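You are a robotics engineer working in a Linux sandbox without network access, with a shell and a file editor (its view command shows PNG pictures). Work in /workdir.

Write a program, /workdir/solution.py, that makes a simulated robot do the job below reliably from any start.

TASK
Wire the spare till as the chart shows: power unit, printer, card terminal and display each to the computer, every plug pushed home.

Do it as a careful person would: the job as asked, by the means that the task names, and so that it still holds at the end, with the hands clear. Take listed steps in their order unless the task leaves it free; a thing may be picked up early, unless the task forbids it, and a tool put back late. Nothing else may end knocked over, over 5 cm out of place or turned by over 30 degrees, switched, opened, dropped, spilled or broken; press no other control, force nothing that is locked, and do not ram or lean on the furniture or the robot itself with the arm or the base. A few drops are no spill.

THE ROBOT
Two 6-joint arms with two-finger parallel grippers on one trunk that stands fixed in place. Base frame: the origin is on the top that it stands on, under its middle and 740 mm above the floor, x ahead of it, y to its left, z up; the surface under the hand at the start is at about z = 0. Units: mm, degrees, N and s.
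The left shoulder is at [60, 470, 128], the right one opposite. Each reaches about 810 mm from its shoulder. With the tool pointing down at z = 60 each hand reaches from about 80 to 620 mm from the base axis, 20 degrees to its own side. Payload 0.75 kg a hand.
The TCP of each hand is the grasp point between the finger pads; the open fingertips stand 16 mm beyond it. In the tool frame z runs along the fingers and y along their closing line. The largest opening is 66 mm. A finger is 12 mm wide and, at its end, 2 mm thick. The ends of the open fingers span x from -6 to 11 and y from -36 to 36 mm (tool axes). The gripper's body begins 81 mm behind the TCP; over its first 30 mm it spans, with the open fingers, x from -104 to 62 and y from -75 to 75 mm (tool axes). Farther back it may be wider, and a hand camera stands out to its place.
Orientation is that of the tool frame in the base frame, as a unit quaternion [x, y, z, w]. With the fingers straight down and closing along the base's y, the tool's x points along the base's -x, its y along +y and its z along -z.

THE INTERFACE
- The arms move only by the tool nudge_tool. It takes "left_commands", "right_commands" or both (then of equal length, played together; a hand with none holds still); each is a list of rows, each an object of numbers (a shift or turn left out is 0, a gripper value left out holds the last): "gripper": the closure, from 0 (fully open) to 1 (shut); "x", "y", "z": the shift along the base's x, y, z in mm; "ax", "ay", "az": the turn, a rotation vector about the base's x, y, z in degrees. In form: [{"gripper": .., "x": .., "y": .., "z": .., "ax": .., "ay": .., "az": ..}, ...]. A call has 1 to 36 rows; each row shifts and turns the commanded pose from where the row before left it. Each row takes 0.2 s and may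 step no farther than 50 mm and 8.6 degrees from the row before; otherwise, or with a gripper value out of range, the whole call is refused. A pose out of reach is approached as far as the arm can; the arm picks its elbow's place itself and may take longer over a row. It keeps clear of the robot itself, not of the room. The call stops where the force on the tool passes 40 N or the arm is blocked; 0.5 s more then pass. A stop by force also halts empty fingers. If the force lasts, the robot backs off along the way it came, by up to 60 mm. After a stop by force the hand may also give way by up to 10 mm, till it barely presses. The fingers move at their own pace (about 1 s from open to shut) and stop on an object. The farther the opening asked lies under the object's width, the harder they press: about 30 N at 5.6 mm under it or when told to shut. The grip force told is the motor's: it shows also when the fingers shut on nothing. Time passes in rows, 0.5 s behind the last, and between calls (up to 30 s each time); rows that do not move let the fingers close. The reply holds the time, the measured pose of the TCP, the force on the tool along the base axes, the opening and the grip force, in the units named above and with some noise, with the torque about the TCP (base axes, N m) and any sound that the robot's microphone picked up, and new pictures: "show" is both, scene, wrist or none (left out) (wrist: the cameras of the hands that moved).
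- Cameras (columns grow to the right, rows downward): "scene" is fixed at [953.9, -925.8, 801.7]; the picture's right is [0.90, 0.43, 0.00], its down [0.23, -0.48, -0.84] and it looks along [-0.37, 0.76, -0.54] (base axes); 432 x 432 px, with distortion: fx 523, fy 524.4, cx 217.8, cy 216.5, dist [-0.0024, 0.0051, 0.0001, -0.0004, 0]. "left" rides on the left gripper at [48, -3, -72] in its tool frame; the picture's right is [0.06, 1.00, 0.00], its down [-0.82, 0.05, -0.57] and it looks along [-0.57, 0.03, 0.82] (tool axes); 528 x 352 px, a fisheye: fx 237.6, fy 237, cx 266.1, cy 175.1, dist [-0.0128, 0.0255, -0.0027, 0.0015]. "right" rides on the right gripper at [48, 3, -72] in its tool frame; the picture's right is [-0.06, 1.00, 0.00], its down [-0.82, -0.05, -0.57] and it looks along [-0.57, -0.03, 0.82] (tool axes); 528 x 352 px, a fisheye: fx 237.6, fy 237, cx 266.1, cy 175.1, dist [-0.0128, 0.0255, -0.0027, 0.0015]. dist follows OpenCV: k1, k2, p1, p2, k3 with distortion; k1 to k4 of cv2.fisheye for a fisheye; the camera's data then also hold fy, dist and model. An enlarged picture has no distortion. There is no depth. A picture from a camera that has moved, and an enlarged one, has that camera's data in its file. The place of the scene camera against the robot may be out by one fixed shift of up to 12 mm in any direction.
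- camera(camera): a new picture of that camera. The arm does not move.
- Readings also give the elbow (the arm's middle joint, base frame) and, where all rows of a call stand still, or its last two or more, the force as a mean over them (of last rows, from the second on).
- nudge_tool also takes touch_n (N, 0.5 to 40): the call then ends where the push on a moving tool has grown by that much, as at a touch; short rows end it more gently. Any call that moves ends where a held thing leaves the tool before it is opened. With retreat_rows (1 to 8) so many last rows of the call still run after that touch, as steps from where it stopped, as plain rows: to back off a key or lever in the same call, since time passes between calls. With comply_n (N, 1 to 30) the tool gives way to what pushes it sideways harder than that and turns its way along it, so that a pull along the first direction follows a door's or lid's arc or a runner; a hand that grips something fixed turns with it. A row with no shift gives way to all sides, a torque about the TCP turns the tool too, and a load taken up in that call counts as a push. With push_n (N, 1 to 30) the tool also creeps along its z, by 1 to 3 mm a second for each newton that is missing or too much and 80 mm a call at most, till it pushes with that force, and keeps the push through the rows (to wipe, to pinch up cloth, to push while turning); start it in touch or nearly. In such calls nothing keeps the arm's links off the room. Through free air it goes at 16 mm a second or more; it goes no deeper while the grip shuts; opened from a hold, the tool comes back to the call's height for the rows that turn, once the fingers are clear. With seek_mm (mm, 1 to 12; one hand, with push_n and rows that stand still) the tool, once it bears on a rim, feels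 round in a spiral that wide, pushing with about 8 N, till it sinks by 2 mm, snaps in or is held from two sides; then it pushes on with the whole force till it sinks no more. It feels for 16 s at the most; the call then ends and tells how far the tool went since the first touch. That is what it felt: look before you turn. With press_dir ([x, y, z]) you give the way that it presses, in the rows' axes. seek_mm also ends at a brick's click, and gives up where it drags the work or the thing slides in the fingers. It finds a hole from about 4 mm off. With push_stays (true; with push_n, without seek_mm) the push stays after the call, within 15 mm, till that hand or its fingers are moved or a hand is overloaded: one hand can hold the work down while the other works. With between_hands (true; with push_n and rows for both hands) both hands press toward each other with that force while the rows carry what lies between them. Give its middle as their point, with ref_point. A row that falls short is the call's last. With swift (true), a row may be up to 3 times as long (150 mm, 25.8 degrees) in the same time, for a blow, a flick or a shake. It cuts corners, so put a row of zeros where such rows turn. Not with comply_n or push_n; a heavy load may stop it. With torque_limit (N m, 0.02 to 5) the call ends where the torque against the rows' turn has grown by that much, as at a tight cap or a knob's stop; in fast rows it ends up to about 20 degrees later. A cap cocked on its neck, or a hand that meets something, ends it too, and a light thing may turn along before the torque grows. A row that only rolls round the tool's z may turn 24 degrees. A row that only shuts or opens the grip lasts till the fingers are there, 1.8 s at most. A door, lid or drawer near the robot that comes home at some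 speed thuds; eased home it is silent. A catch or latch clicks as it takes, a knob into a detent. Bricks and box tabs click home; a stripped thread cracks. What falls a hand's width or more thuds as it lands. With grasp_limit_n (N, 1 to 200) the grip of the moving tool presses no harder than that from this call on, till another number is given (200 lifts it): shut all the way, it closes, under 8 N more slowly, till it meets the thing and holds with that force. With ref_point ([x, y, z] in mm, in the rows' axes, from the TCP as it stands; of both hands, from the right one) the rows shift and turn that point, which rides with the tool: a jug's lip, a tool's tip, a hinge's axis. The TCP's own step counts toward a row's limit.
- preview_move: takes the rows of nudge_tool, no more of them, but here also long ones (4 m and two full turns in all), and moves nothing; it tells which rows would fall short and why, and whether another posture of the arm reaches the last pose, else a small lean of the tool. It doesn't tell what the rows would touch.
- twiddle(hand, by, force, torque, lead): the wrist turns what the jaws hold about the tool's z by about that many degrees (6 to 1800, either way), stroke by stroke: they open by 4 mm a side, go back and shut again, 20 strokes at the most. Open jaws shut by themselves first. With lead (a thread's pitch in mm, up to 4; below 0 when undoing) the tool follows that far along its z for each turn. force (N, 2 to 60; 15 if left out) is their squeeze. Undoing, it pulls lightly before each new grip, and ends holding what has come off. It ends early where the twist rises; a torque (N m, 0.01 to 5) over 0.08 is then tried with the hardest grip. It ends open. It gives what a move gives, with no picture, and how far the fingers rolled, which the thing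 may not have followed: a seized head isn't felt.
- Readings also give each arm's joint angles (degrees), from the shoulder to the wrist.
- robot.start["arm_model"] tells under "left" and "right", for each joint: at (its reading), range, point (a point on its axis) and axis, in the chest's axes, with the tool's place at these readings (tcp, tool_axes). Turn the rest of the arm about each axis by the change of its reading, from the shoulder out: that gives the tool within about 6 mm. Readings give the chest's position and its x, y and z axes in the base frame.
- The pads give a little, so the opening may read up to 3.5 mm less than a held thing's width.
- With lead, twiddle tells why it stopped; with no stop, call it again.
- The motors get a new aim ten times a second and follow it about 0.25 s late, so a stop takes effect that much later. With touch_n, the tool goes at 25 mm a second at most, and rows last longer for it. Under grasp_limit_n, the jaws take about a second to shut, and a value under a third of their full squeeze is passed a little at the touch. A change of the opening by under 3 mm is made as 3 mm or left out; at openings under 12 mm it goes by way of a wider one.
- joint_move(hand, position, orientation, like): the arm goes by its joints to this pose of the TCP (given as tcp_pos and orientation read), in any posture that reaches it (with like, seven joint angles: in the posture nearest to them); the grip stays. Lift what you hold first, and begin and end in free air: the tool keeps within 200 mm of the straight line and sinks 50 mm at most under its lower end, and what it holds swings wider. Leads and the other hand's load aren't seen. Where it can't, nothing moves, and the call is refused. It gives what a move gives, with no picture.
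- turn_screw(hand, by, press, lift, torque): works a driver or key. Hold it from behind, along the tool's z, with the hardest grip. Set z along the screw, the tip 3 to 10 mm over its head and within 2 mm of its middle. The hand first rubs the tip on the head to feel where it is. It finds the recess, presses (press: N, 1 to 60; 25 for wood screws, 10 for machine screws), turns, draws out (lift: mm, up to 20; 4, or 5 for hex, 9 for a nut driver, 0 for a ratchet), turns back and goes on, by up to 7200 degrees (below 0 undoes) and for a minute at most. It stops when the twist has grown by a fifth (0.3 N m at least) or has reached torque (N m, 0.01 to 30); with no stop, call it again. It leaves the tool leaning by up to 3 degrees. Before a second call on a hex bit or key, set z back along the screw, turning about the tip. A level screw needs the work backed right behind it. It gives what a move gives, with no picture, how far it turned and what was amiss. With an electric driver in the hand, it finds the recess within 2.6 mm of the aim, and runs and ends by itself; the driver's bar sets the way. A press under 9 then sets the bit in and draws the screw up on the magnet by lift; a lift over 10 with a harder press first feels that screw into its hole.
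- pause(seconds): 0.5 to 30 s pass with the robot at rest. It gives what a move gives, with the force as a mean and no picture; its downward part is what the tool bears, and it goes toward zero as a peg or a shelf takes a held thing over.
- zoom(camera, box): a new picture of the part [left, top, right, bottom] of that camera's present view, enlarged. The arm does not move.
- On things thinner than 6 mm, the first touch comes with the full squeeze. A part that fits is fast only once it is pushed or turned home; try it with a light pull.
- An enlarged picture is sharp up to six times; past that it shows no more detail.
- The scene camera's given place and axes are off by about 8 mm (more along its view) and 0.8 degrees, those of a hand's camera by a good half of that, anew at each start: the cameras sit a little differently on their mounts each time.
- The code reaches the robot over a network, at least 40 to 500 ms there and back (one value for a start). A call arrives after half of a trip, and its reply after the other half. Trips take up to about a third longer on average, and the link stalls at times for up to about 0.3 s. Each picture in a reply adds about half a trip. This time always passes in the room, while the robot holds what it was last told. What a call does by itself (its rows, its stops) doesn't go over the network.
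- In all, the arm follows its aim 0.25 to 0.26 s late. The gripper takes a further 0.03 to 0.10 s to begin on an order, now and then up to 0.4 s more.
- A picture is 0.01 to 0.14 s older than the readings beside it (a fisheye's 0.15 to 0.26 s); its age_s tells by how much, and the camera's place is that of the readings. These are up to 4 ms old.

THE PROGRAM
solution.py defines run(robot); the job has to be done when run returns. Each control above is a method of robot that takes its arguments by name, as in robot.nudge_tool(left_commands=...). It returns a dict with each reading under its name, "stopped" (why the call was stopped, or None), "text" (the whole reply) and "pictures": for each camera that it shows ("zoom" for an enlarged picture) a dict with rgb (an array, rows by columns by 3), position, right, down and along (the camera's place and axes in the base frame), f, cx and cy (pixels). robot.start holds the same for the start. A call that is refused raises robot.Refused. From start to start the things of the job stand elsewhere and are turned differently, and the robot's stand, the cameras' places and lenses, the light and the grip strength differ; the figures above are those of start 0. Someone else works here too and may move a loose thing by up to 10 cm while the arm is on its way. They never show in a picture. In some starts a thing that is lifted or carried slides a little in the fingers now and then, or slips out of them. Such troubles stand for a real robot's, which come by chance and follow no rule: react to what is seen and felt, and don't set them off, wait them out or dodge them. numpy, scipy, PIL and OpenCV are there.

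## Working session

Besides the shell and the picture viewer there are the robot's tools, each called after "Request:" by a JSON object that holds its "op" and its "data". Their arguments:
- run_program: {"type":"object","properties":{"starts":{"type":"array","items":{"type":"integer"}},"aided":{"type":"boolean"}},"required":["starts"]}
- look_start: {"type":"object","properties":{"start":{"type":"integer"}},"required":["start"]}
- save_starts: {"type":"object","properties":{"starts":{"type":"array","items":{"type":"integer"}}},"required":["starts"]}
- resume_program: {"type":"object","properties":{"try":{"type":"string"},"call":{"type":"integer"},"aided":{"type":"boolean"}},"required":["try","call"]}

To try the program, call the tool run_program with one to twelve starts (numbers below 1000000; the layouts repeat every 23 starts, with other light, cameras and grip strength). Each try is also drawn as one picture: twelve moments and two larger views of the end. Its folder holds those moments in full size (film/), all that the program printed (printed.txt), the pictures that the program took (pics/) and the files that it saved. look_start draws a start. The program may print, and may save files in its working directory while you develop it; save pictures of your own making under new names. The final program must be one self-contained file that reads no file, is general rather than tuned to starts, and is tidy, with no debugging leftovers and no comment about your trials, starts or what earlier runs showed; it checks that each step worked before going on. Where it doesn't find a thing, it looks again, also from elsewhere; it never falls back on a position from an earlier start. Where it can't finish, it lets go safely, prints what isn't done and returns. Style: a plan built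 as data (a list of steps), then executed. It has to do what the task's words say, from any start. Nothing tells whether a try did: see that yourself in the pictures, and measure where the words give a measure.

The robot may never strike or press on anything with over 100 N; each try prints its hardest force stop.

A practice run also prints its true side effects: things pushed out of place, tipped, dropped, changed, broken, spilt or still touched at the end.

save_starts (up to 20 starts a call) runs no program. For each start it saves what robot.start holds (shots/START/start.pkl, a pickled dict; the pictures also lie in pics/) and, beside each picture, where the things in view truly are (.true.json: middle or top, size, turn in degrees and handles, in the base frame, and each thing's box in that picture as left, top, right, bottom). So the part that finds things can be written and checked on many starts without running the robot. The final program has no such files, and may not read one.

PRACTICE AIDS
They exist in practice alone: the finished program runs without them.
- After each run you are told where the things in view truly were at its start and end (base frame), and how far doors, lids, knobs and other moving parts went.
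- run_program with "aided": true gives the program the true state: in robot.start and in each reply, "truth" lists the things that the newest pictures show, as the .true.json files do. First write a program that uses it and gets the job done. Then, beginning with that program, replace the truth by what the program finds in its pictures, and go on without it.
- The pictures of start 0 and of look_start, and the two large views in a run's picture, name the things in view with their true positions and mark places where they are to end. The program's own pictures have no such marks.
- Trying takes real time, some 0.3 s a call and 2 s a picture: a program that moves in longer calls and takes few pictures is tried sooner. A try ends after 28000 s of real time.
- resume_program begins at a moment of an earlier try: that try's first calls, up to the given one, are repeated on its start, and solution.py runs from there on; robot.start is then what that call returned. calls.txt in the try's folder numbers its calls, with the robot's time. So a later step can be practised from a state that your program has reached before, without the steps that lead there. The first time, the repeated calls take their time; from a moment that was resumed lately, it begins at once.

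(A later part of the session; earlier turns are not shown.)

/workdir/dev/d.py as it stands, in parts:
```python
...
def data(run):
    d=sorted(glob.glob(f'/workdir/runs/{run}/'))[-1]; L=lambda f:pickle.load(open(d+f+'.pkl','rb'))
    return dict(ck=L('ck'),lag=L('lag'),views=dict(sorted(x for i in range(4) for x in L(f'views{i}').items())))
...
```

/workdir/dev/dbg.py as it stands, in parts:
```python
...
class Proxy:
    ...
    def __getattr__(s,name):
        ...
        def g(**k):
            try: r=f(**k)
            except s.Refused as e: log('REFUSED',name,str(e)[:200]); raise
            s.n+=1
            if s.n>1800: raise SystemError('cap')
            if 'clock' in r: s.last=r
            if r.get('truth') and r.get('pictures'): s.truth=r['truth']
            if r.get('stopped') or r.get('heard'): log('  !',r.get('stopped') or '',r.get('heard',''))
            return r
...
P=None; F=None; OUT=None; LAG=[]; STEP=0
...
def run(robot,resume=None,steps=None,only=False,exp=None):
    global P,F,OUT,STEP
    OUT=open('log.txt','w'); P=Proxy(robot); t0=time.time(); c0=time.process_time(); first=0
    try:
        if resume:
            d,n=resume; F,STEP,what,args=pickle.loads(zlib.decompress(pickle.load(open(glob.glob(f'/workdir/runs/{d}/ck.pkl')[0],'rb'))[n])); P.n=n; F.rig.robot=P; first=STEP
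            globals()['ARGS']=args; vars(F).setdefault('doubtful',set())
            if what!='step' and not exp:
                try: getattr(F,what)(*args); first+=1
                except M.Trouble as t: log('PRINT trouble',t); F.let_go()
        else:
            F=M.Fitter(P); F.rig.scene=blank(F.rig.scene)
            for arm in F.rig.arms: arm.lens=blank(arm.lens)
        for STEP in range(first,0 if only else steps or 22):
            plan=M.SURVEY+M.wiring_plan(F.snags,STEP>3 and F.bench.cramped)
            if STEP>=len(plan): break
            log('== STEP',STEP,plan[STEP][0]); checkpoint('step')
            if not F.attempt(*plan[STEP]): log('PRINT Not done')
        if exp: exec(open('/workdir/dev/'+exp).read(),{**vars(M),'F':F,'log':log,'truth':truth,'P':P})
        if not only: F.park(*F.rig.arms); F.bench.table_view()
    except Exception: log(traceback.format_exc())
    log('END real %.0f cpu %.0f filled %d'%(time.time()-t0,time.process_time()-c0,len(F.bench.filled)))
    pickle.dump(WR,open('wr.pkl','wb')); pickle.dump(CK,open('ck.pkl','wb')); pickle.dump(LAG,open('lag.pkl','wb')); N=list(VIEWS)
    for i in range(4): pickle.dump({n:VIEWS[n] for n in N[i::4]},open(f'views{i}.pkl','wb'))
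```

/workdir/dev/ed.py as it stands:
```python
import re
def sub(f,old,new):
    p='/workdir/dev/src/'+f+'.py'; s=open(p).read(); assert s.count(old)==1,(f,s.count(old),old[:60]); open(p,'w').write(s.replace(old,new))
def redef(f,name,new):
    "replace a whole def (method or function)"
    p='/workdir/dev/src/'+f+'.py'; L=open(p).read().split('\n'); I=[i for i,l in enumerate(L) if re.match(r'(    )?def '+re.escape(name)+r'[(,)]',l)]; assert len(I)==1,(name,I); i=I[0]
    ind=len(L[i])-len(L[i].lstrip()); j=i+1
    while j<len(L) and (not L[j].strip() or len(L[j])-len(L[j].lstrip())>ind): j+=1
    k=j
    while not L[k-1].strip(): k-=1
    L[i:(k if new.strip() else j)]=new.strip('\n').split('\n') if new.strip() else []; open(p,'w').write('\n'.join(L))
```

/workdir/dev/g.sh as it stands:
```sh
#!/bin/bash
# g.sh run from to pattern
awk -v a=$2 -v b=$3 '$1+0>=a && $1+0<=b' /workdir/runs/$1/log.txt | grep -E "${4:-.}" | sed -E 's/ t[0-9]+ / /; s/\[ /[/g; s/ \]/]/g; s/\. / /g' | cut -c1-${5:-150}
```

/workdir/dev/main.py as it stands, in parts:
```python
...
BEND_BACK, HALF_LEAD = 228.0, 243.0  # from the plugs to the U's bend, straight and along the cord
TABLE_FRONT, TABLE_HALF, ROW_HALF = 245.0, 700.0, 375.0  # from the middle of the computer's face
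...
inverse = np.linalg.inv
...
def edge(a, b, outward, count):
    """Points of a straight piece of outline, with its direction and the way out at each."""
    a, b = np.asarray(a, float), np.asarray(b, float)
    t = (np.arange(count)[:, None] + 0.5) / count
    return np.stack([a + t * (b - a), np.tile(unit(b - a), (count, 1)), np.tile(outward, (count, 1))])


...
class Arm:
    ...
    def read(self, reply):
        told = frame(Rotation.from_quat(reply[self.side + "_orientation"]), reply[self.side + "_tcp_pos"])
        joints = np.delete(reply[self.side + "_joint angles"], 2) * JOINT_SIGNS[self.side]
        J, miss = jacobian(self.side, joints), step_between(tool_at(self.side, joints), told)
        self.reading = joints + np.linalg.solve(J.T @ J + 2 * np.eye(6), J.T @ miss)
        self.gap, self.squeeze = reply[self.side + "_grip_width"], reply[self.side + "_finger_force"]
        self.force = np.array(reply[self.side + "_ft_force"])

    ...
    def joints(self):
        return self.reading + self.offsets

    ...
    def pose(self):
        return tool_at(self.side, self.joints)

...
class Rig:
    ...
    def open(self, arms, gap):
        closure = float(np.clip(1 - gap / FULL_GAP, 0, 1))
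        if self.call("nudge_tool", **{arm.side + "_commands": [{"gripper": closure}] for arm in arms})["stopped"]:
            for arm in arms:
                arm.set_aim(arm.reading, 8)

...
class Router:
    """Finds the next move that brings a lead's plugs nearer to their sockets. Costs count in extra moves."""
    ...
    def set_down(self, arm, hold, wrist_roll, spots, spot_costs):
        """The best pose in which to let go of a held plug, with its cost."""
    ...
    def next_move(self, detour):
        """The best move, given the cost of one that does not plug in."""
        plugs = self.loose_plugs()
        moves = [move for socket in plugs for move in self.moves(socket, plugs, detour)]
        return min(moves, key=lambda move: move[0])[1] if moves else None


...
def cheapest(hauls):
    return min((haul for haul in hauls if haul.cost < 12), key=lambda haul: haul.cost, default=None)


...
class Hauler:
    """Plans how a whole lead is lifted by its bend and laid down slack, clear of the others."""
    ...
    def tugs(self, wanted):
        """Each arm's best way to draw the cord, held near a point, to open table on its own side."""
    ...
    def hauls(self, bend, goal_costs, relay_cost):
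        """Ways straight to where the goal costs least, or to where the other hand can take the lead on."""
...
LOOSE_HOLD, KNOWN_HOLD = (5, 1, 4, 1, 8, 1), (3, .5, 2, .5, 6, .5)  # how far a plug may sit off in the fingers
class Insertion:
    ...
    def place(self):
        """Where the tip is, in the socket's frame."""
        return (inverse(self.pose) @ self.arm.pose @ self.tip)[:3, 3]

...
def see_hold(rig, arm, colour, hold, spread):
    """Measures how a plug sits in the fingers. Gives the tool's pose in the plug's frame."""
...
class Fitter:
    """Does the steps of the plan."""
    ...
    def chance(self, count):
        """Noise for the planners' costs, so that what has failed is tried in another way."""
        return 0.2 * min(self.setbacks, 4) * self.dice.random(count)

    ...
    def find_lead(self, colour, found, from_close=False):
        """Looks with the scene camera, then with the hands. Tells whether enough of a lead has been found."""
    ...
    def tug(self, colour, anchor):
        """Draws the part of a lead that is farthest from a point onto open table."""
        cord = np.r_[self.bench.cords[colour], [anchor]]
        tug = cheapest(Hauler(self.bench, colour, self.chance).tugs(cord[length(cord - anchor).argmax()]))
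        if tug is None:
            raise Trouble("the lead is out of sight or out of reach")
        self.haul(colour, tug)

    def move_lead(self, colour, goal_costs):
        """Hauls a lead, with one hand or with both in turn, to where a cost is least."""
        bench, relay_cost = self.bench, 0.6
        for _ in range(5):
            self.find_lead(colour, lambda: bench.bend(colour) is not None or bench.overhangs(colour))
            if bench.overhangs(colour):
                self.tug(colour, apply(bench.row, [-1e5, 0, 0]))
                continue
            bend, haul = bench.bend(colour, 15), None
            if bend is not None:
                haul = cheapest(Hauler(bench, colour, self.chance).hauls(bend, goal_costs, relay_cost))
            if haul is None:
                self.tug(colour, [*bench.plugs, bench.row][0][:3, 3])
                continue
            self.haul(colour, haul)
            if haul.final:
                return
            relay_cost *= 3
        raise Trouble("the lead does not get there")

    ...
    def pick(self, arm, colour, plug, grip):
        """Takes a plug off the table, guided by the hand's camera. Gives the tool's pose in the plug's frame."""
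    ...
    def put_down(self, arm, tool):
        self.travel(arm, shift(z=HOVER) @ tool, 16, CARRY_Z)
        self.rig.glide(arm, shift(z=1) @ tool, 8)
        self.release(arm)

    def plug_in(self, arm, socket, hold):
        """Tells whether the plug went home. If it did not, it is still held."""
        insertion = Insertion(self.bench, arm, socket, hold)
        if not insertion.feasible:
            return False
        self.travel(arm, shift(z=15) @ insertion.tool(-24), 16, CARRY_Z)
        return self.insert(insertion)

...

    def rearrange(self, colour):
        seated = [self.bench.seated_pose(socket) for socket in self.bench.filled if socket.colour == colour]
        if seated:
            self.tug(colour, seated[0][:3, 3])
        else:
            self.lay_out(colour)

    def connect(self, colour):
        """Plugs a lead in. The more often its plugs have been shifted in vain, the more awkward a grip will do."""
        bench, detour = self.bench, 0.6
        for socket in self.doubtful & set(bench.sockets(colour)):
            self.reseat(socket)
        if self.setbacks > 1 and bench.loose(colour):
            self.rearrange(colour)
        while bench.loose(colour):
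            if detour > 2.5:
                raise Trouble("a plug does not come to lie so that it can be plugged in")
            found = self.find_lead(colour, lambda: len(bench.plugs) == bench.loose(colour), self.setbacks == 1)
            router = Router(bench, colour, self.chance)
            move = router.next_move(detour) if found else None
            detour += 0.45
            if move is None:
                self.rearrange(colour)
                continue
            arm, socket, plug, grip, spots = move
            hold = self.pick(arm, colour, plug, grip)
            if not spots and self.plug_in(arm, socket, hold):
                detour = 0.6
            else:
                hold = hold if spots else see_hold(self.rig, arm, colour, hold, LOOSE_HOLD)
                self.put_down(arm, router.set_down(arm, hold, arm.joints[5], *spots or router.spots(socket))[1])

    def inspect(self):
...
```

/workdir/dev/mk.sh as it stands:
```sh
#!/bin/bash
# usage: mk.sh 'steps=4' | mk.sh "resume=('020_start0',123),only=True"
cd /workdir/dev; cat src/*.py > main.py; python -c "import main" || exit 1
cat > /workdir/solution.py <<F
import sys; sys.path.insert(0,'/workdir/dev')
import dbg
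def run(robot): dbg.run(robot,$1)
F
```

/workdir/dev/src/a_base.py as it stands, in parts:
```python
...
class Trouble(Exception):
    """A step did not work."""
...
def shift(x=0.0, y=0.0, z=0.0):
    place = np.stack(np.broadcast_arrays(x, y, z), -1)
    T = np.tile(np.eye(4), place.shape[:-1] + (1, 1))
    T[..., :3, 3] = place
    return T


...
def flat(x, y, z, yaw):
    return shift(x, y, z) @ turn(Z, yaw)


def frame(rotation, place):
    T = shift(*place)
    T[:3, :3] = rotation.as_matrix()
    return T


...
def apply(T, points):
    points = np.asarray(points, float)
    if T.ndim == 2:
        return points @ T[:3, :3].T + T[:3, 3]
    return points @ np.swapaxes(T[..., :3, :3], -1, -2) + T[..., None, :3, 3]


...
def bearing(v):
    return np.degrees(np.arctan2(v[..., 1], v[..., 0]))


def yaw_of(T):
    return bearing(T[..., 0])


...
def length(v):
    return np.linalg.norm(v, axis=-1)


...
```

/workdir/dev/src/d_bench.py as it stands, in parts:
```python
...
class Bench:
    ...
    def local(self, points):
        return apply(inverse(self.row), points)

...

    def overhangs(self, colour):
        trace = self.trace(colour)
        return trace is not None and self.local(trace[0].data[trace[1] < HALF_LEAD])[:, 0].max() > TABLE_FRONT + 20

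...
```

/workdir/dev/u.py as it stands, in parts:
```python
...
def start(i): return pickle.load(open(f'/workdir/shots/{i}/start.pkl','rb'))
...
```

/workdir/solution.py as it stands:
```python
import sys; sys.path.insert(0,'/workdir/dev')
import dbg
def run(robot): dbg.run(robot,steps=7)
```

```bash
cd /workdir/dev; python - <<'E'
s=open('dbg.py').read()
s=s.replace("""        else:
            F=M.Fitter(P);""","""        else:
            if 'scene' not in P.start.get('pictures',{}): P.start={**P.start,'pictures':{c:robot.camera(camera=c)['pictures'][c] for c in ('scene','left','right')}}
            F=M.Fitter(P);""")
s=s.replace("s.n>1800","s.n>2200")
open('dbg.py','w').write(s)
E
```

```text
(no output)
```

Request:
{"op": "resume_program", "data": {"try": "059_start1006", "call": 140, "aided": true}}

```text
start 1006: the program ran to its end; ended at 915 s after 416 calls; force stops 0; side effects: none; picture: runs/061_start1006/film.png
truly, at the start (base frame, mm): red lead middle [474.0, 147.0, 3.0]; red plug middle [533.0, 29.0, 6.0], turned -164.0 degrees; red plug middle [487.0, 16.0, 6.0], turned -164.0 degrees; blue lead middle [671.0, 183.0, -1.0]; blue plug middle [629.0, 58.0, 6.0], turned 151.0 degrees; blue plug middle [587.0, 81.0, 6.0], turned 151.0 degrees; yellow lead middle [519.0, -315.0, 4.0]; yellow plug middle [526.0, -181.0, 6.0], turned 3.0 degrees; yellow plug middle [477.0, -187.0, 6.0], turned 10.0 degrees; green lead middle [532.0, -260.0, 3.0]; green plug middle [622.0, -165.0, 6.0], turned -34.0 degrees; green plug middle [583.0, -137.0, 6.0], turned -33.0 degrees; wiring chart middle [184.0, 61.0, 210.0], turned 75.0 degrees
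truly, at the end (base frame, mm): red lead middle [481.0, 119.0, 3.0]; red plug middle [536.0, 17.0, 6.0], turned -173.0 degrees; red plug middle [520.0, -18.0, 6.0], turned -152.0 degrees; blue lead middle [563.0, -312.0, 3.0]; blue plug middle [471.0, -212.0, 6.0], turned 32.0 degrees; blue plug middle [519.0, -192.0, 6.0], turned 33.0 degrees; yellow lead middle [456.0, -111.0, 38.0]; yellow plug middle [579.0, -107.0, 6.0], turned -67.0 degrees; yellow plug middle [515.0, 32.0, 10.0], turned -20.0 degrees; green lead middle [539.0, 487.0, 3.0]; green plug middle [510.0, 355.0, 6.0], turned -180.0 degrees; green plug middle [569.0, 360.0, 6.0], turned 178.0 degrees
```

```bash
cd /workdir/dev; ./g.sh 061_start1006 0 900 'STEP|survey yellow|LOOK|HAUL|PRINT|cord|pinched|END|!' 170 | tail -70
```

```text
93 == STEP 5 clear the yellow lead away
103 survey yellow ([565 -109 28.] [505 65 63.]) (1065 1085 1044 1144)
103 LOOK [506 98 2.]
107 survey yellow ([565 -109 28.] [505 65 63.]) (1604 1387 1044 1526)
107 LOOK [478 -136 2.]
112 survey yellow ([565 -109 28.] [505 65 63.]) (1604 1387 1495 1526)
112 LOOK [503.8 -35.5 2.]
115 survey yellow ([565 -109 28.] [505 65 63.]) (1604 1387 1992 1526)
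115 LOOK [430 -140 2.]
118 survey yellow ([565 -109 28.] [505 65 63.]) (1604 1387 2277 1526)
118 LOOK [511.7 -75.6 2.]
121 survey yellow ([565 -109 28.] [505 65 63.]) (1604 1387 2826 1526)
121 HAUL left yellow 1.25 1.25 [454.8 16.4] [0 90 24.] to TUG False
128 cord [8.7 -15.3 12.] 0.29
128 PRINT Setback in trying to clear the yellow lead away: the cord is not where it was seen
138 survey yellow ([565 -109 29.] [505 65 62.]) (1066 1085 1041 1144)
138 LOOK [506 98 2.]
142 survey yellow ([565 -109 29.] [505 65 62.]) (1699 1601 1149 1345)
142 LOOK [478 -136 2.]
147 survey yellow ([565 -109 29.] [505 65 62.]) (1699 1601 1597 1345)
147 LOOK [503.7 -35.3 2.]
150 survey yellow ([565 -109 29.] [505 65 62.]) (1699 1601 2098 1345)
150 LOOK [424 -138 2.]
153 survey yellow ([565 -109 29.] [505 65 62.]) (1699 1601 2353 1345)
153 HAUL left yellow 1.33 1.33 [458.2 17.6] [0 90 24.] to TUG False
160 cord [11 -11 9.] 0.30
169 pinched 0.00 [-3.4 1.7 0.6] [4.8 -2.5 6.1]
178 pinched 0.00 [-1.4 2.9 0.9] [6.5 -4.1 7.7]
187 pinched 0.00 [-1.4 3.2 1.2] [2.9 -1.8 5.8]
188 PRINT Setback in trying to clear the yellow lead away: the fingers did not get the cord alone
200 survey yellow ([565 -109 28.] [505 60 75.]) (1084 1085 1045 1144)
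200 LOOK [502 90 2.]
204 survey yellow ([565 -109 28.] [505 60 75.]) (1922 1680 1259 1233)
204 LOOK [472 -140 2.]
209 survey yellow ([565 -109 28.] [505 60 75.]) (1922 1680 1690 1233)
209 LOOK [504.2 -44.5 2.]
212 survey yellow ([565 -109 28.] [505 60 75.]) (1922 1680 2223 1233)
212 LOOK [422 -140 2.]
215 survey yellow ([565 -109 28.] [505 60 75.]) (1922 1680 2519 1233)
215 HAUL left yellow 1.38 1.38 [469.4 5.3] [0 90 12.] to TUG False
222 cord [8 8 0.] 0.37
231 pinched 0.00 [2 -0.8 11.5] [-7.5 7 7.3]
241 pinched 0.00 [3.4 -3.3 11.4] [-7.2 6.5 4.2]
251 pinched 0.00 [-4.5 -3.4 3.8] [2 -2.3 3.]
252 PRINT Setback in trying to clear the yellow lead away: the fingers did not get the cord alone
264 survey yellow ([566 -108 26.] [501 49 74.]) (1116 1084 1060 1144)
264 LOOK [496 80 2.]
268 survey yellow ([566 -108 26.] [501 49 74.]) (1758 1691 1109 1291)
268 LOOK [418 -138 2.]
274 survey yellow ([566 -108 26.] [501 49 74.]) (1758 1691 1346 1291)
274 LOOK [503.4 -50.5 2.]
277 survey yellow ([566 -108 26.] [501 49 74.]) (2102 1691 2089 1291)
277 HAUL left yellow 1.18 1.18 [477.6 7.5] [0 -90 -12.] to TUG False
284 cord [2 2 0.] 0.47
292 pinched 0.00 [1.3 0.9 3.4] [-3.4 2.4 2.7]
302 pinched 0.00 [1.4 -2.4 3.1] [3.4 -2.9 6.3]
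311 pinched 0.00 [-0.2 0.2 2.5] [-2.3 1.6 -0.4]
312 PRINT Setback in trying to clear the yellow lead away: the fingers did not get the cord alone
318 PRINT Not done
318 == STEP 6 lay the blue lead before its sockets
325 HAUL left blue 0.80 0.80 [662.4 236.5] [0 90 -24.] to TUG False
330 cord [2 4 0.] 0.82
339 pinched 2.50 [1.4 -1 -2.7] [-0.2 -0.9 3.9]
354 HAUL left blue 2.54 0.43 [577.4 331.7] [-34.2 -90 0.] to [505 212 105.] False
359 cord [0.4 -11.2 6.] 0.65
369 pinched 2.30 [-3.6 -3 -2.9] [-9.1 1.8 8.7]
384 HAUL right blue 0.83 0.25 [592.4 9.2] [2.7 -90 -12.] to [504 -188 120.] True
389 cord [4 -4 0.] 0.85
398 pinched 2.10 [6.6 -5.6 0.3] [0 -0.3 6.7]
413 END real 676 cpu 91 filled 0
```

```bash
cd /workdir/dev; cat > e.py <<'E'
from ed import *
sub('f_job','''                self.tug(colour, [*bench.plugs, bench.row][0][:3, 3])
''','''                anchors = [*bench.plugs, bench.row]
                self.tug(colour, anchors[self.setbacks % len(anchors)][:3, 3])
''')
E
python e.py; ./mk.sh 'steps=6'
```

```text
(no output)
```

Request:
{"op": "resume_program", "data": {"try": "059_start1006", "call": 140, "aided": true}}

```text
start 1006: the program ran to its end; ended at 1044 s after 471 calls; force stops 0; side effects: none; picture: runs/062_start1006/film.png
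truly, at the start (base frame, mm): red lead middle [474.0, 147.0, 3.0]; red plug middle [533.0, 29.0, 6.0], turned -164.0 degrees; red plug middle [487.0, 16.0, 6.0], turned -164.0 degrees; blue lead middle [671.0, 183.0, -1.0]; blue plug middle [629.0, 58.0, 6.0], turned 151.0 degrees; blue plug middle [587.0, 81.0, 6.0], turned 151.0 degrees; yellow lead middle [519.0, -315.0, 4.0]; yellow plug middle [526.0, -181.0, 6.0], turned 3.0 degrees; yellow plug middle [477.0, -187.0, 6.0], turned 10.0 degrees; green lead middle [532.0, -260.0, 3.0]; green plug middle [622.0, -165.0, 6.0], turned -34.0 degrees; green plug middle [583.0, -137.0, 6.0], turned -33.0 degrees; wiring chart middle [184.0, 61.0, 210.0], turned 75.0 degrees
truly, at the end (base frame, mm): red lead middle [474.0, 148.0, 3.0]; red plug middle [533.0, 30.0, 6.0], turned -165.0 degrees; red plug middle [487.0, 16.0, 6.0], turned -164.0 degrees; blue lead middle [671.0, 183.0, -1.0]; blue plug middle [629.0, 58.0, 6.0], turned 151.0 degrees; blue plug middle [587.0, 81.0, 6.0], turned 151.0 degrees; yellow lead middle [445.0, -112.0, 47.0]; yellow plug middle [556.0, -225.0, 6.0], turned -111.0 degrees; yellow plug middle [510.0, 54.0, 13.0], turned -25.0 degrees; green lead middle [540.0, 489.0, 3.0]; green plug middle [504.0, 360.0, 6.0], turned 178.0 degrees; green plug middle [569.0, 358.0, 6.0], turned 180.0 degrees
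```

```bash
cd /workdir/dev; ./g.sh 062_start1006 90 900 'STEP|HAUL|PRINT|cord|pinched|END|!' 170 | tail -70
```

```text
93 == STEP 5 clear the yellow lead away
115 HAUL left yellow 1.05 1.05 [455.8 22.5] [0 90 24.] to TUG False
122 cord [10.6 -15.3 12.] 0.23
122 PRINT Setback in trying to clear the yellow lead away: the cord is not where it was seen
151 HAUL right yellow 0.49 0.49 [459.4 -127.6] [0 -90 -12.] to TUG False
156 cord [-4.7 -11.4 6.] 0.37
165 pinched 0.00 [-0.2 -2.7 0.1] [-8.3 -6.2 8.1]
175 pinched 0.00 [-0 -1.8 0.1] [-0.2 -0.6 9.]
185 pinched 0.00 [-0.5 -2.2 0.3] [-3 -3.7 11.6]
186 PRINT Setback in trying to clear the yellow lead away: the fingers did not get the cord alone
214 HAUL right yellow 0.55 0.55 [527.6 -127.2] [0 90 0.] to TUG False
219 cord [4 2 0.] 0.84
227 pinched 0.00 [0.2 -0.2 10.7] [-9.6 -7.2 0.2]
236 pinched 2.50 [1 0.9 0.6] [-0.4 0.2 0.3]
266 HAUL right yellow 0.56 0.56 [511.9 -179.2] [0 -90 0.] to TUG False
271 cord [2 -2 0.] 0.83
280 pinched 2.30 [2.9 -6.1 0.3] [-3.4 -4.3 15.4]
313 HAUL right yellow 0.50 0.50 [511.2 -213.9] [0 -90 0.] to TUG False
318 cord [0 -4 0.] 0.85
327 pinched 2.10 [-0.4 -2.3 0.9] [-6.1 -4.4 6.]
359 HAUL right yellow 0.50 0.50 [511.4 -199.] [0 -90 0.] to TUG False
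364 cord [3.4 -5.4 3.] 0.83
373 pinched 2.30 [-0.7 -2.8 0.9] [-9.4 -5.9 16.1]
405 HAUL right yellow 0.55 0.55 [509.1 -195.5] [0 -90 0.] to TUG False
410 cord [2 -6 0.] 0.79
419 pinched 2.30 [-0.3 -0.6 0.7] [-3.9 -2.2 11.3]
424 PRINT Setback in trying to clear the yellow lead away: the lead does not get there
451 HAUL left yellow 1.46 1.46 [453.1 18.5] [0 90 24.] to TUG False
458 cord [10.7 -17.2 12.] 0.28
458 PRINT Setback in trying to clear the yellow lead away: the cord is not where it was seen
461 PRINT Not done
468 END real 728 cpu 110 filled 0
```

```bash
cd /workdir/dev; cat > e.py <<'E'
from ed import *
redef('f_job','move_lead','''    def free_lead(self, colour, by_plug):
        """Shifts a lead whose bend cannot be taken, by one of its plugs or by its cord."""
        bench = self.bench
        if by_plug and len(bench.plugs) == 2:
            router = Router(bench, colour, self.chance)
            move = router.next_move(detour=-9)
            if move is not None:
                self.move_plug(router, move)
                return
        anchors = [*bench.plugs, bench.row]
        self.tug(colour, anchors[self.setbacks % len(anchors)][:3, 3])

    def move_lead(self, colour, goal_costs):
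        """Hauls a lead, with one hand or with both in turn, to where a cost is least."""
        bench, relay_cost = self.bench, 0.6
        for count in range(self.setbacks, self.setbacks + 6):
            self.find_lead(colour, lambda: bench.bend(colour) is not None or bench.overhangs(colour))
            if bench.overhangs(colour):
                self.tug(colour, apply(bench.row, [-1e5, 0, 0]))
                continue
            bend, haul = bench.bend(colour, 15), None
            if bend is not None:
                haul = cheapest(Hauler(bench, colour, self.chance).hauls(bend, goal_costs, relay_cost))
            if haul is None:
                self.free_lead(colour, bend is None and count % 3 < 2)
                continue
            self.haul(colour, haul)
            if haul.final:
                return
            relay_cost *= 3
        raise Trouble("the lead does not get there")
''')
sub('f_job','''            if move is None:
                self.rearrange(colour)
                continue
            arm, socket, plug, grip, spots = move
            hold = self.pick(arm, colour, plug, grip)
            if not spots and self.plug_in(arm, socket, hold):
                detour = 0.6
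            else:
                hold = hold if spots else see_hold(self.rig, arm, colour, hold, LOOSE_HOLD)
                self.put_down(arm, router.set_down(arm, hold, arm.joints[5], *spots or router.spots(socket))[1])
''','''            if move is None:
                self.rearrange(colour)
            elif self.move_plug(router, move):
                detour = 0.6
''')
sub('f_job','''    def rearrange(self, colour):
''','''    def move_plug(self, router, move):
        """Takes a plug into its socket, or else to a better place. Tells whether it went home."""
        arm, socket, plug, grip, spots = move
        hold = self.pick(arm, socket.colour, plug, grip)
        if not spots:
            if self.plug_in(arm, socket, hold):
                return True
            hold, spots = see_hold(self.rig, arm, socket.colour, hold, LOOSE_HOLD), router.spots(socket)
        self.put_down(arm, router.set_down(arm, hold, arm.joints[5], *spots)[1])
        return False

    def rearrange(self, colour):
''')
E
python e.py; ./mk.sh 'steps=6'
```

```text
(no output)
```

Request:
{"op": "resume_program", "data": {"try": "059_start1006", "call": 140, "aided": true}}

```text
start 1006: the program ran to its end; ended at 742 s after 311 calls; force stops 0; side effects: none; picture: runs/063_start1006/film.png
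truly, at the start (base frame, mm): red lead middle [474.0, 147.0, 3.0]; red plug middle [533.0, 29.0, 6.0], turned -164.0 degrees; red plug middle [487.0, 16.0, 6.0], turned -164.0 degrees; blue lead middle [671.0, 183.0, -1.0]; blue plug middle [629.0, 58.0, 6.0], turned 151.0 degrees; blue plug middle [587.0, 81.0, 6.0], turned 151.0 degrees; yellow lead middle [519.0, -315.0, 4.0]; yellow plug middle [526.0, -181.0, 6.0], turned 3.0 degrees; yellow plug middle [477.0, -187.0, 6.0], turned 10.0 degrees; green lead middle [532.0, -260.0, 3.0]; green plug middle [622.0, -165.0, 6.0], turned -34.0 degrees; green plug middle [583.0, -137.0, 6.0], turned -33.0 degrees; wiring chart middle [184.0, 61.0, 210.0], turned 75.0 degrees
truly, at the end (base frame, mm): red lead middle [473.0, 141.0, 3.0]; red plug middle [535.0, 20.0, 6.0], turned -164.0 degrees; red plug middle [475.0, 11.0, 6.0], turned -163.0 degrees; blue lead middle [671.0, 183.0, -1.0]; blue plug middle [629.0, 58.0, 6.0], turned 151.0 degrees; blue plug middle [587.0, 81.0, 6.0], turned 151.0 degrees; yellow lead middle [439.0, -116.0, 44.0]; yellow plug middle [555.0, -183.0, 6.0], turned -92.0 degrees; yellow plug middle [501.0, 43.0, 9.0], turned -112.0 degrees; green lead middle [540.0, 487.0, 3.0]; green plug middle [505.0, 359.0, 6.0], turned 179.0 degrees; green plug middle [575.0, 356.0, 6.0], turned -178.0 degrees
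```

```bash
cd /workdir/dev; ./g.sh 063_start1006 90 900 'STEP|HAUL|PRINT|cord|pinched|END|!|PICK|PUT' 170 | tail -70
```

```text
93 == STEP 5 clear the yellow lead away
121 PICK left yellow [503 70 63.] [-2 180 -37 0 0.]
136 PRINT Setback in trying to clear the yellow lead away: the jaws shut to 18.2 mm, which is not the plug's width
162 PICK left yellow [501 67 65.] [-2 180 -37 0 0.]
182 PRINT Setback in trying to clear the yellow lead away: the jaws shut to 10.8 mm, which is not the plug's width
208 HAUL right yellow 0.49 0.49 [522.9 -124.7] [0 90 0.] to TUG False
213 cord [4 0 0.] 0.85
223 pinched 2.10 [8.2 -5.1 0.3] [4.4 1.7 12.2]
253 PICK right yellow [502 54 60.] [-2 0 -37 10 0.]
266 PRINT Setback in trying to clear the yellow lead away: the jaws shut to 10.8 mm, which is not the plug's width
291 PICK left yellow [496 52 62.] [-2 180 -37 0 0.]
298 PRINT Setback in trying to clear the yellow lead away: the plug is not where it was seen
301 PRINT Not done
308 END real 434 cpu 62 filled 0
```

```bash
cd /workdir/dev; cat > e.py <<'E'
from ed import *
redef('f_job','free_lead','''    def free_lead(self, colour, lifting):
        """Shifts a lead whose bend cannot be taken: lifts it by a piece on open table, or else tugs at it."""
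        bench = self.bench
        piece, haul = bench.open_piece(colour, self.chance), None
        if lifting and piece is not None:
            hauler = Hauler(bench, colour, self.chance)
            haul = cheapest(hauler.hauls(piece, lambda lays: length((lays - piece)[:, :3, 3]) / 200, np.inf))
        if haul is None:
            anchors = [*bench.plugs, bench.row]
            self.tug(colour, anchors[self.setbacks % len(anchors)][:3, 3])
        else:
            self.haul(colour, haul)
''')
sub('f_job','self.free_lead(colour, bend is None and count % 3 < 2)','self.free_lead(colour, count % 2 == (bend is not None))')
sub('d_bench','''    def overhangs(self, colour):
''','''    def open_piece(self, colour, chance):
        """The frame at a piece of cord that is well away from the plugs, the row and the table's edge."""
        trace = self.trace(colour)
        if trace is None:
            return None
        points, run = trace[0].data, trace[1]
        cost = np.abs(self.local(points)[:, 0] - TABLE_FRONT / 2) / 40 + 9 * (run < 55) + chance(len(points))
        return flat(*points[cost.argmin()], bearing(points.mean(0) - points[cost.argmin()]))

    def overhangs(self, colour):
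''')
E
python e.py; ./mk.sh 'steps=6'
```

```text
(no output)
```

Request:
{"op": "resume_program", "data": {"try": "059_start1006", "call": 140, "aided": true}}

```text
start 1006: the program ran to its end; ended at 777 s after 322 calls; force stops 0; side effects: spare yellow lead a on the floor; spare yellow lead b on the floor; picture: runs/064_start1006/film.png
truly, at the start (base frame, mm): red lead middle [474.0, 147.0, 3.0]; red plug middle [533.0, 29.0, 6.0], turned -164.0 degrees; red plug middle [487.0, 16.0, 6.0], turned -164.0 degrees; blue lead middle [671.0, 183.0, -1.0]; blue plug middle [629.0, 58.0, 6.0], turned 151.0 degrees; blue plug middle [587.0, 81.0, 6.0], turned 151.0 degrees; yellow lead middle [519.0, -315.0, 4.0]; yellow plug middle [526.0, -181.0, 6.0], turned 3.0 degrees; yellow plug middle [477.0, -187.0, 6.0], turned 10.0 degrees; green lead middle [532.0, -260.0, 3.0]; green plug middle [622.0, -165.0, 6.0], turned -34.0 degrees; green plug middle [583.0, -137.0, 6.0], turned -33.0 degrees; wiring chart middle [184.0, 61.0, 210.0], turned 75.0 degrees
truly, at the end (base frame, mm): red lead middle [474.0, 148.0, 3.0]; red plug middle [533.0, 30.0, 6.0], turned -165.0 degrees; red plug middle [487.0, 16.0, 6.0], turned -164.0 degrees; blue lead middle [671.0, 183.0, -1.0]; blue plug middle [629.0, 58.0, 6.0], turned 151.0 degrees; blue plug middle [587.0, 81.0, 6.0], turned 151.0 degrees; green lead middle [540.0, 487.0, 3.0]; green plug middle [502.0, 359.0, 6.0], turned 177.0 degrees; green plug middle [559.0, 356.0, 6.0], turned 175.0 degrees
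```

```bash
cd /workdir/dev; ./g.sh 064_start1006 90 900 'STEP|HAUL|PRINT|cord|pinched|END|!|PICK|PUT|Error' 170 | tail -70; python d.py 064_start1006 2 1 scene 90 900
```

```text
94 == STEP 5 clear the yellow lead away
122 HAUL right yellow 0.18 0.13 [511.2 -128.] [5.9 -90 0.] to [517 -126 120.] True
127 cord [3.4 -3.7 3.] 0.68
135 pinched 2.10 [2.5 -6.5 -0.2] [2.9 0.4 13.2]
141 ! thud, thud
184 PRINT Setback in trying to clear the yellow lead away: the lead is out of sight or out of reach
226 PRINT Setback in trying to clear the yellow lead away: the lead is out of sight or out of reach
268 PRINT Setback in trying to clear the yellow lead away: the lead is out of sight or out of reach
310 PRINT Setback in trying to clear the yellow lead away: the lead is out of sight or out of reach
312 PRINT Not done
319 END real 465 cpu 60 filled 0
```

View /workdir/v/a.png

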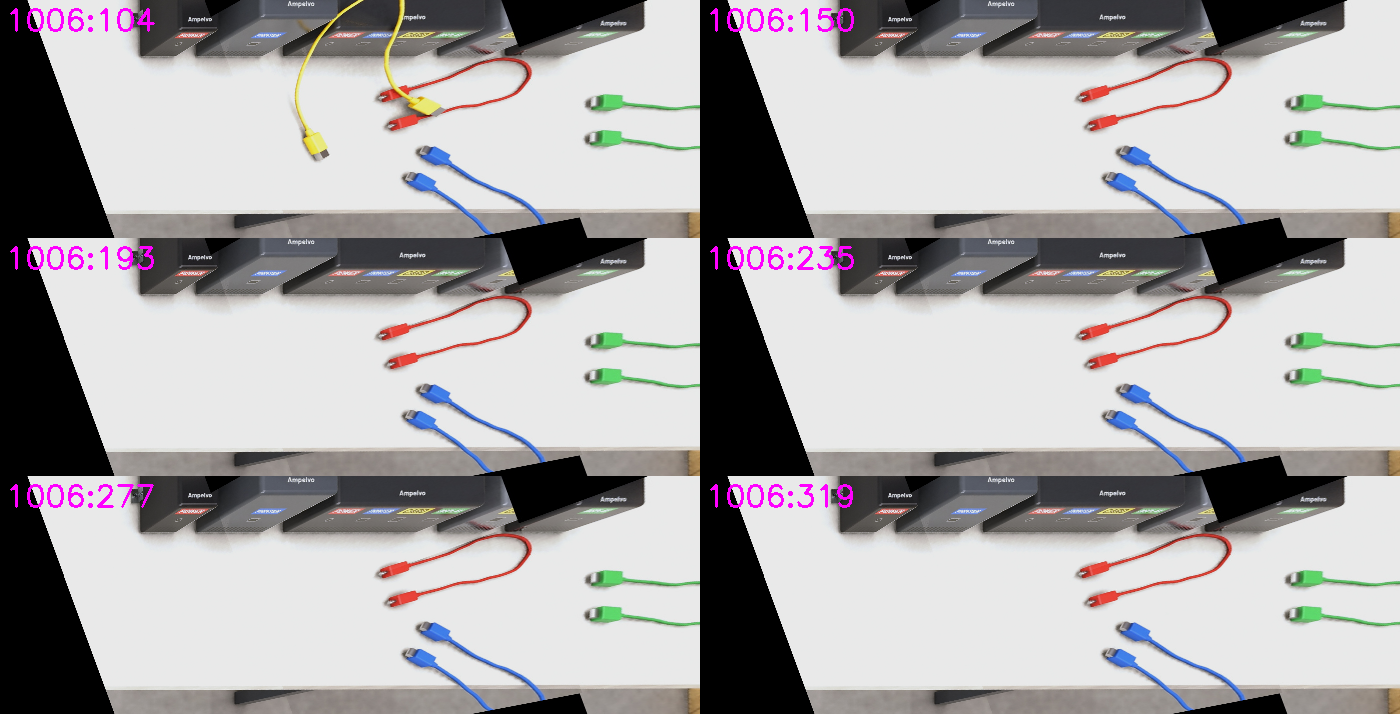

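```bash
cd /workdir/dev; cat > e.py <<'E'
from ed import *
redef('f_job','free_lead','''    def free_lead(self, colour, lifting):
        """Shifts a lead whose bend cannot be taken: lays it along the open table by another piece, or tugs at it."""
        bench = self.bench
        piece, haul = bench.open_piece(colour, self.chance), None

        def costs(lays):
            x = bench.local(apply(lays, [[0, 0, 0], [-BEND_BACK, 0, 0]]))[..., 0]
            return ((x - 100) ** 2).sum(1) / 300 + length((lays - piece)[:, :3, 3]) / 200

        if lifting and piece is not None:
            haul = cheapest(Hauler(bench, colour, self.chance).hauls(piece, costs, np.inf))
        if haul is None:
            anchors = [*bench.plugs, bench.row]
            self.tug(colour, anchors[self.setbacks % len(anchors)][:3, 3])
        else:
            self.haul(colour, haul)
''')
E
python e.py; ./mk.sh 'steps=6'
```

```text
(no output)
```

Request:
{"op": "resume_program", "data": {"try": "059_start1006", "call": 140, "aided": true}}

```text
start 1006: the program ran to its end; ended at 681 s after 274 calls; force stops 0; side effects: none; picture: runs/065_start1006/film.png
truly, at the start (base frame, mm): red lead middle [474.0, 147.0, 3.0]; red plug middle [533.0, 29.0, 6.0], turned -164.0 degrees; red plug middle [487.0, 16.0, 6.0], turned -164.0 degrees; blue lead middle [671.0, 183.0, -1.0]; blue plug middle [629.0, 58.0, 6.0], turned 151.0 degrees; blue plug middle [587.0, 81.0, 6.0], turned 151.0 degrees; yellow lead middle [519.0, -315.0, 4.0]; yellow plug middle [526.0, -181.0, 6.0], turned 3.0 degrees; yellow plug middle [477.0, -187.0, 6.0], turned 10.0 degrees; green lead middle [532.0, -260.0, 3.0]; green plug middle [622.0, -165.0, 6.0], turned -34.0 degrees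; green plug middle [583.0, -137.0, 6.0], turned -33.0 degrees; wiring chart middle [184.0, 61.0, 210.0], turned 75.0 degrees
truly, at the end (base frame, mm): red lead middle [474.0, 148.0, 3.0]; red plug middle [533.0, 30.0, 6.0], turned -165.0 degrees; red plug middle [487.0, 16.0, 6.0], turned -164.0 degrees; blue lead middle [671.0, 183.0, -1.0]; blue plug middle [629.0, 58.0, 6.0], turned 151.0 degrees; blue plug middle [587.0, 81.0, 6.0], turned 151.0 degrees; yellow lead middle [364.0, 496.0, 3.0]; yellow plug middle [403.0, 372.0, 7.0], turned -140.0 degrees; yellow plug middle [435.0, 383.0, 6.0], turned -161.0 degrees; green lead middle [541.0, 485.0, 3.0]; green plug middle [512.0, 354.0, 6.0], turned 180.0 degrees; green plug middle [567.0, 357.0, 6.0], turned 179.0 degrees
```

```bash
cd /workdir/dev; ./g.sh 065_start1006 90 900 'STEP|HAUL|PRINT|cord|pinched|END|!|PICK|PUT|Error' 170 | tail -70; python d.py 065_start1006 2 1 scene 90 900
```

```text
93 == STEP 5 clear the yellow lead away
122 HAUL right yellow 0.32 0.11 [511.8 -126.8] [9.3 -90 0.] to [518 -124 90.] True
127 cord [3.4 -3.7 3.] 0.67
136 pinched 2.10 [3 -6.3 0.9] [-4.7 -5.4 10.9]
151 HAUL right yellow 0.52 0.22 [545.3 -330.2] [-38.5 -90 0.] to [518 -324 270.] True
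156 cord [5.9 -8.7 9.] 0.90
165 pinched 2.30 [-0 -2.8 1.8] [-9.4 -3.6 10.4]
181 HAUL right yellow 0.45 0.45 [641.6 -223.8] [0 -90 0.] to TUG False
187 cord [-2 0 0.] 0.90
196 pinched 3.00 [3 1.2 4.1] [-1.5 -0.9 1.3]
212 HAUL right yellow 1.98 0.09 [600.7 -258.8] [-2.2 -90 0.] to [488 -244 255.] False
217 cord [0 0 0.] 0.79
227 pinched 2.50 [-0.2 2.2 2.] [-11 -2.7 9.1]
243 HAUL left yellow 0.94 0.17 [560.4 -32.9] [-7.1 90 0.] to [442 396 300.] True
248 cord [0 -2 0.] 0.90
256 pinched 1.80 [0.1 -0.9 3.4] [-5.1 5.6 0.3]
271 END real 470 cpu 53 filled 0
```

View /workdir/v/a.png

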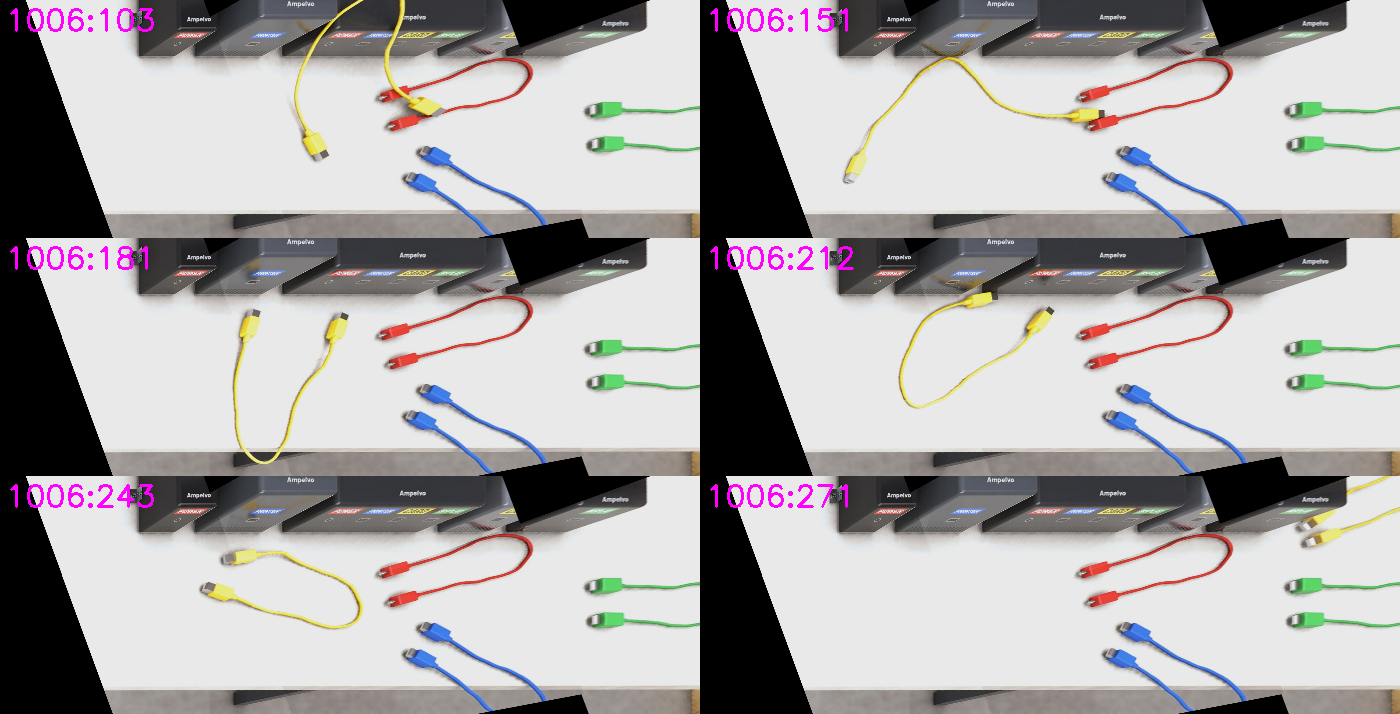

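```bash
cd /workdir/dev; cat > e.py <<'E'
from ed import *
redef('f_job','tug','''    def tug(self, colour, wanted):
        """Draws the part of a lead near a point onto open table."""
        tug = cheapest(Hauler(self.bench, colour, self.chance).tugs(wanted))
        if tug is None:
            raise Trouble("the lead is out of sight or out of reach")
        self.haul(colour, tug)
''')
redef('f_job','free_lead','''    def lift_off(self, colour):
        """Takes a lead off a device by a piece that lies on the table, and lays it along the open strip's middle."""
        bench = self.bench
        piece = bench.open_piece(colour, self.chance)

        def costs(lays):
            x, way = bench.local(apply(lays, [[0, 0, 0], [-BEND_BACK, 0, 0]]))[..., 0], inverse(piece) @ lays
            return ((x - 95) ** 2).sum(1) / 300 + length(way[:, :3, 3]) / 200 + np.abs(yaw_of(way)) / 45

        haul = cheapest(Hauler(bench, colour, self.chance).hauls(piece, costs, np.inf))
        if haul is None:
            self.tug(colour, piece[:3, 3])
        else:
            self.haul(colour, haul)
''')
redef('f_job','move_lead','''    def move_lead(self, colour, goal_costs):
        """Hauls a lead, with one hand or with both in turn, to where a cost is least."""
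        bench, relay_cost = self.bench, 0.6
        for _ in range(6):
            self.find_lead(colour, lambda: bench.bend(colour) is not None or bench.overhangs(colour))
            bend, anchors = bench.bend(colour, 15), [*bench.plugs, bench.row]
            if bench.overhangs(colour):
                self.tug(colour, bench.farthest(colour, bench.row @ shift(-1e5)))
            elif bend is None and bench.draped(colour):
                self.lift_off(colour)
            elif bend is None:
                self.tug(colour, bench.farthest(colour, anchors[self.setbacks % len(anchors)]))
            elif haul := cheapest(Hauler(bench, colour, self.chance).hauls(bend, goal_costs, relay_cost)):
                self.haul(colour, haul)
                if haul.final:
                    return
                relay_cost *= 3
            else:
                self.tug(colour, bend[:3, 3])
        raise Trouble("the lead does not get there")
''')
sub('f_job','self.tug(colour, seated[0][:3, 3])','self.tug(colour, self.bench.farthest(colour, seated[0]))')
redef('d_bench','open_piece','''    def farthest(self, colour, pose):
        """The point of a lead that is farthest from a frame."""
        points = np.r_[self.cords[colour], [pose[:3, 3]]]
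        return points[length(points - pose[:3, 3]).argmax()]

    def open_piece(self, colour, chance):
        """The frame at a piece of cord that is well away from the plugs, the row and the table's edge."""
        tree, run, _ = self.trace(colour)
        cost = np.abs(self.local(tree.data)[:, 0] - TABLE_FRONT / 2) / 40 + 9 * (run < 55) + chance(len(run))
        return flat(*tree.data[cost.argmin()], bearing(tree.data.mean(0) - tree.data[cost.argmin()]))

    def draped(self, colour):
        """Whether a cord runs from its plug up over the devices' faces."""
        trace = self.trace(colour)
        if trace is None or not self.plugs:
            return False
        x, y, _ = self.local(trace[0].data[(trace[1] > 55) & (trace[1] < HALF_LEAD)]).T
        return np.any((x < 16) & (np.abs(y) < ROW_HALF))
''')
E
python e.py; ./mk.sh 'steps=6'; python --version
```

```text
Python 3.13.15
```

Request:
{"op": "resume_program", "data": {"try": "059_start1006", "call": 140, "aided": true}}

```text
start 1006: the program ran to its end; ended at 587 s after 221 calls; force stops 0; side effects: none; picture: runs/066_start1006/film.png
truly, at the start (base frame, mm): red lead middle [474.0, 147.0, 3.0]; red plug middle [533.0, 29.0, 6.0], turned -164.0 degrees; red plug middle [487.0, 16.0, 6.0], turned -164.0 degrees; blue lead middle [671.0, 183.0, -1.0]; blue plug middle [629.0, 58.0, 6.0], turned 151.0 degrees; blue plug middle [587.0, 81.0, 6.0], turned 151.0 degrees; yellow lead middle [519.0, -315.0, 4.0]; yellow plug middle [526.0, -181.0, 6.0], turned 3.0 degrees; yellow plug middle [477.0, -187.0, 6.0], turned 10.0 degrees; green lead middle [532.0, -260.0, 3.0]; green plug middle [622.0, -165.0, 6.0], turned -34.0 degrees; green plug middle [583.0,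 -137.0, 6.0], turned -33.0 degrees; wiring chart middle [184.0, 61.0, 210.0], turned 75.0 degrees
truly, at the end (base frame, mm): red lead middle [474.0, 148.0, 3.0]; red plug middle [533.0, 30.0, 6.0], turned -165.0 degrees; red plug middle [486.0, 16.0, 6.0], turned -165.0 degrees; blue lead middle [671.0, 183.0, -1.0]; blue plug middle [629.0, 58.0, 6.0], turned 151.0 degrees; blue plug middle [587.0, 81.0, 6.0], turned 151.0 degrees; yellow lead middle [370.0, 499.0, 3.0]; yellow plug middle [407.0, 384.0, 6.0], turned -150.0 degrees; yellow plug middle [435.0, 374.0, 6.0], turned -158.0 degrees; green lead middle [541.0, 487.0, 3.0]; green plug middle [509.0, 358.0, 6.0], turned -180.0 degrees; green plug middle [572.0, 355.0, 6.0], turned -179.0 degrees
```

```bash
cd /workdir/dev; ./g.sh 066_start1006 90 900 'STEP|HAUL|PRINT|cord|pinched|END|!|PICK|PUT|Error' 170 | tail -70; ./mk.sh ''
```

```text
93 == STEP 5 clear the yellow lead away
119 HAUL right yellow 0.50 0.18 [509.9 -129.2] [9.9 -90 0.] to [518 -127 90.] True
124 cord [3.5 -3.7 3.] 0.67
133 pinched 2.30 [4.3 -5.7 -0.2] [-1.8 -4.1 15.6]
148 HAUL right yellow 3.33 1.08 [439 -235.] [24.1 -90 36.] to [488 -267 255.] False
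153 cord [-0.3 -1.3 3.] 0.90
163 pinched 2.30 [-1.5 -0.7 0.4] [-7.1 -3.1 8.]
180 HAUL left yellow 1.31 0.50 [565 -52.3] [9.7 90 -12.] to [444 393 300.] True
185 cord [0 -4 0.] 0.91
193 pinched 0.00 [-1.4 0.3 4.2] [-5.8 6 -1.6]
203 pinched 2.50 [4.8 1.1 0.5] [-0.4 1.2 5.2]
218 END real 331 cpu 43 filled 0
```

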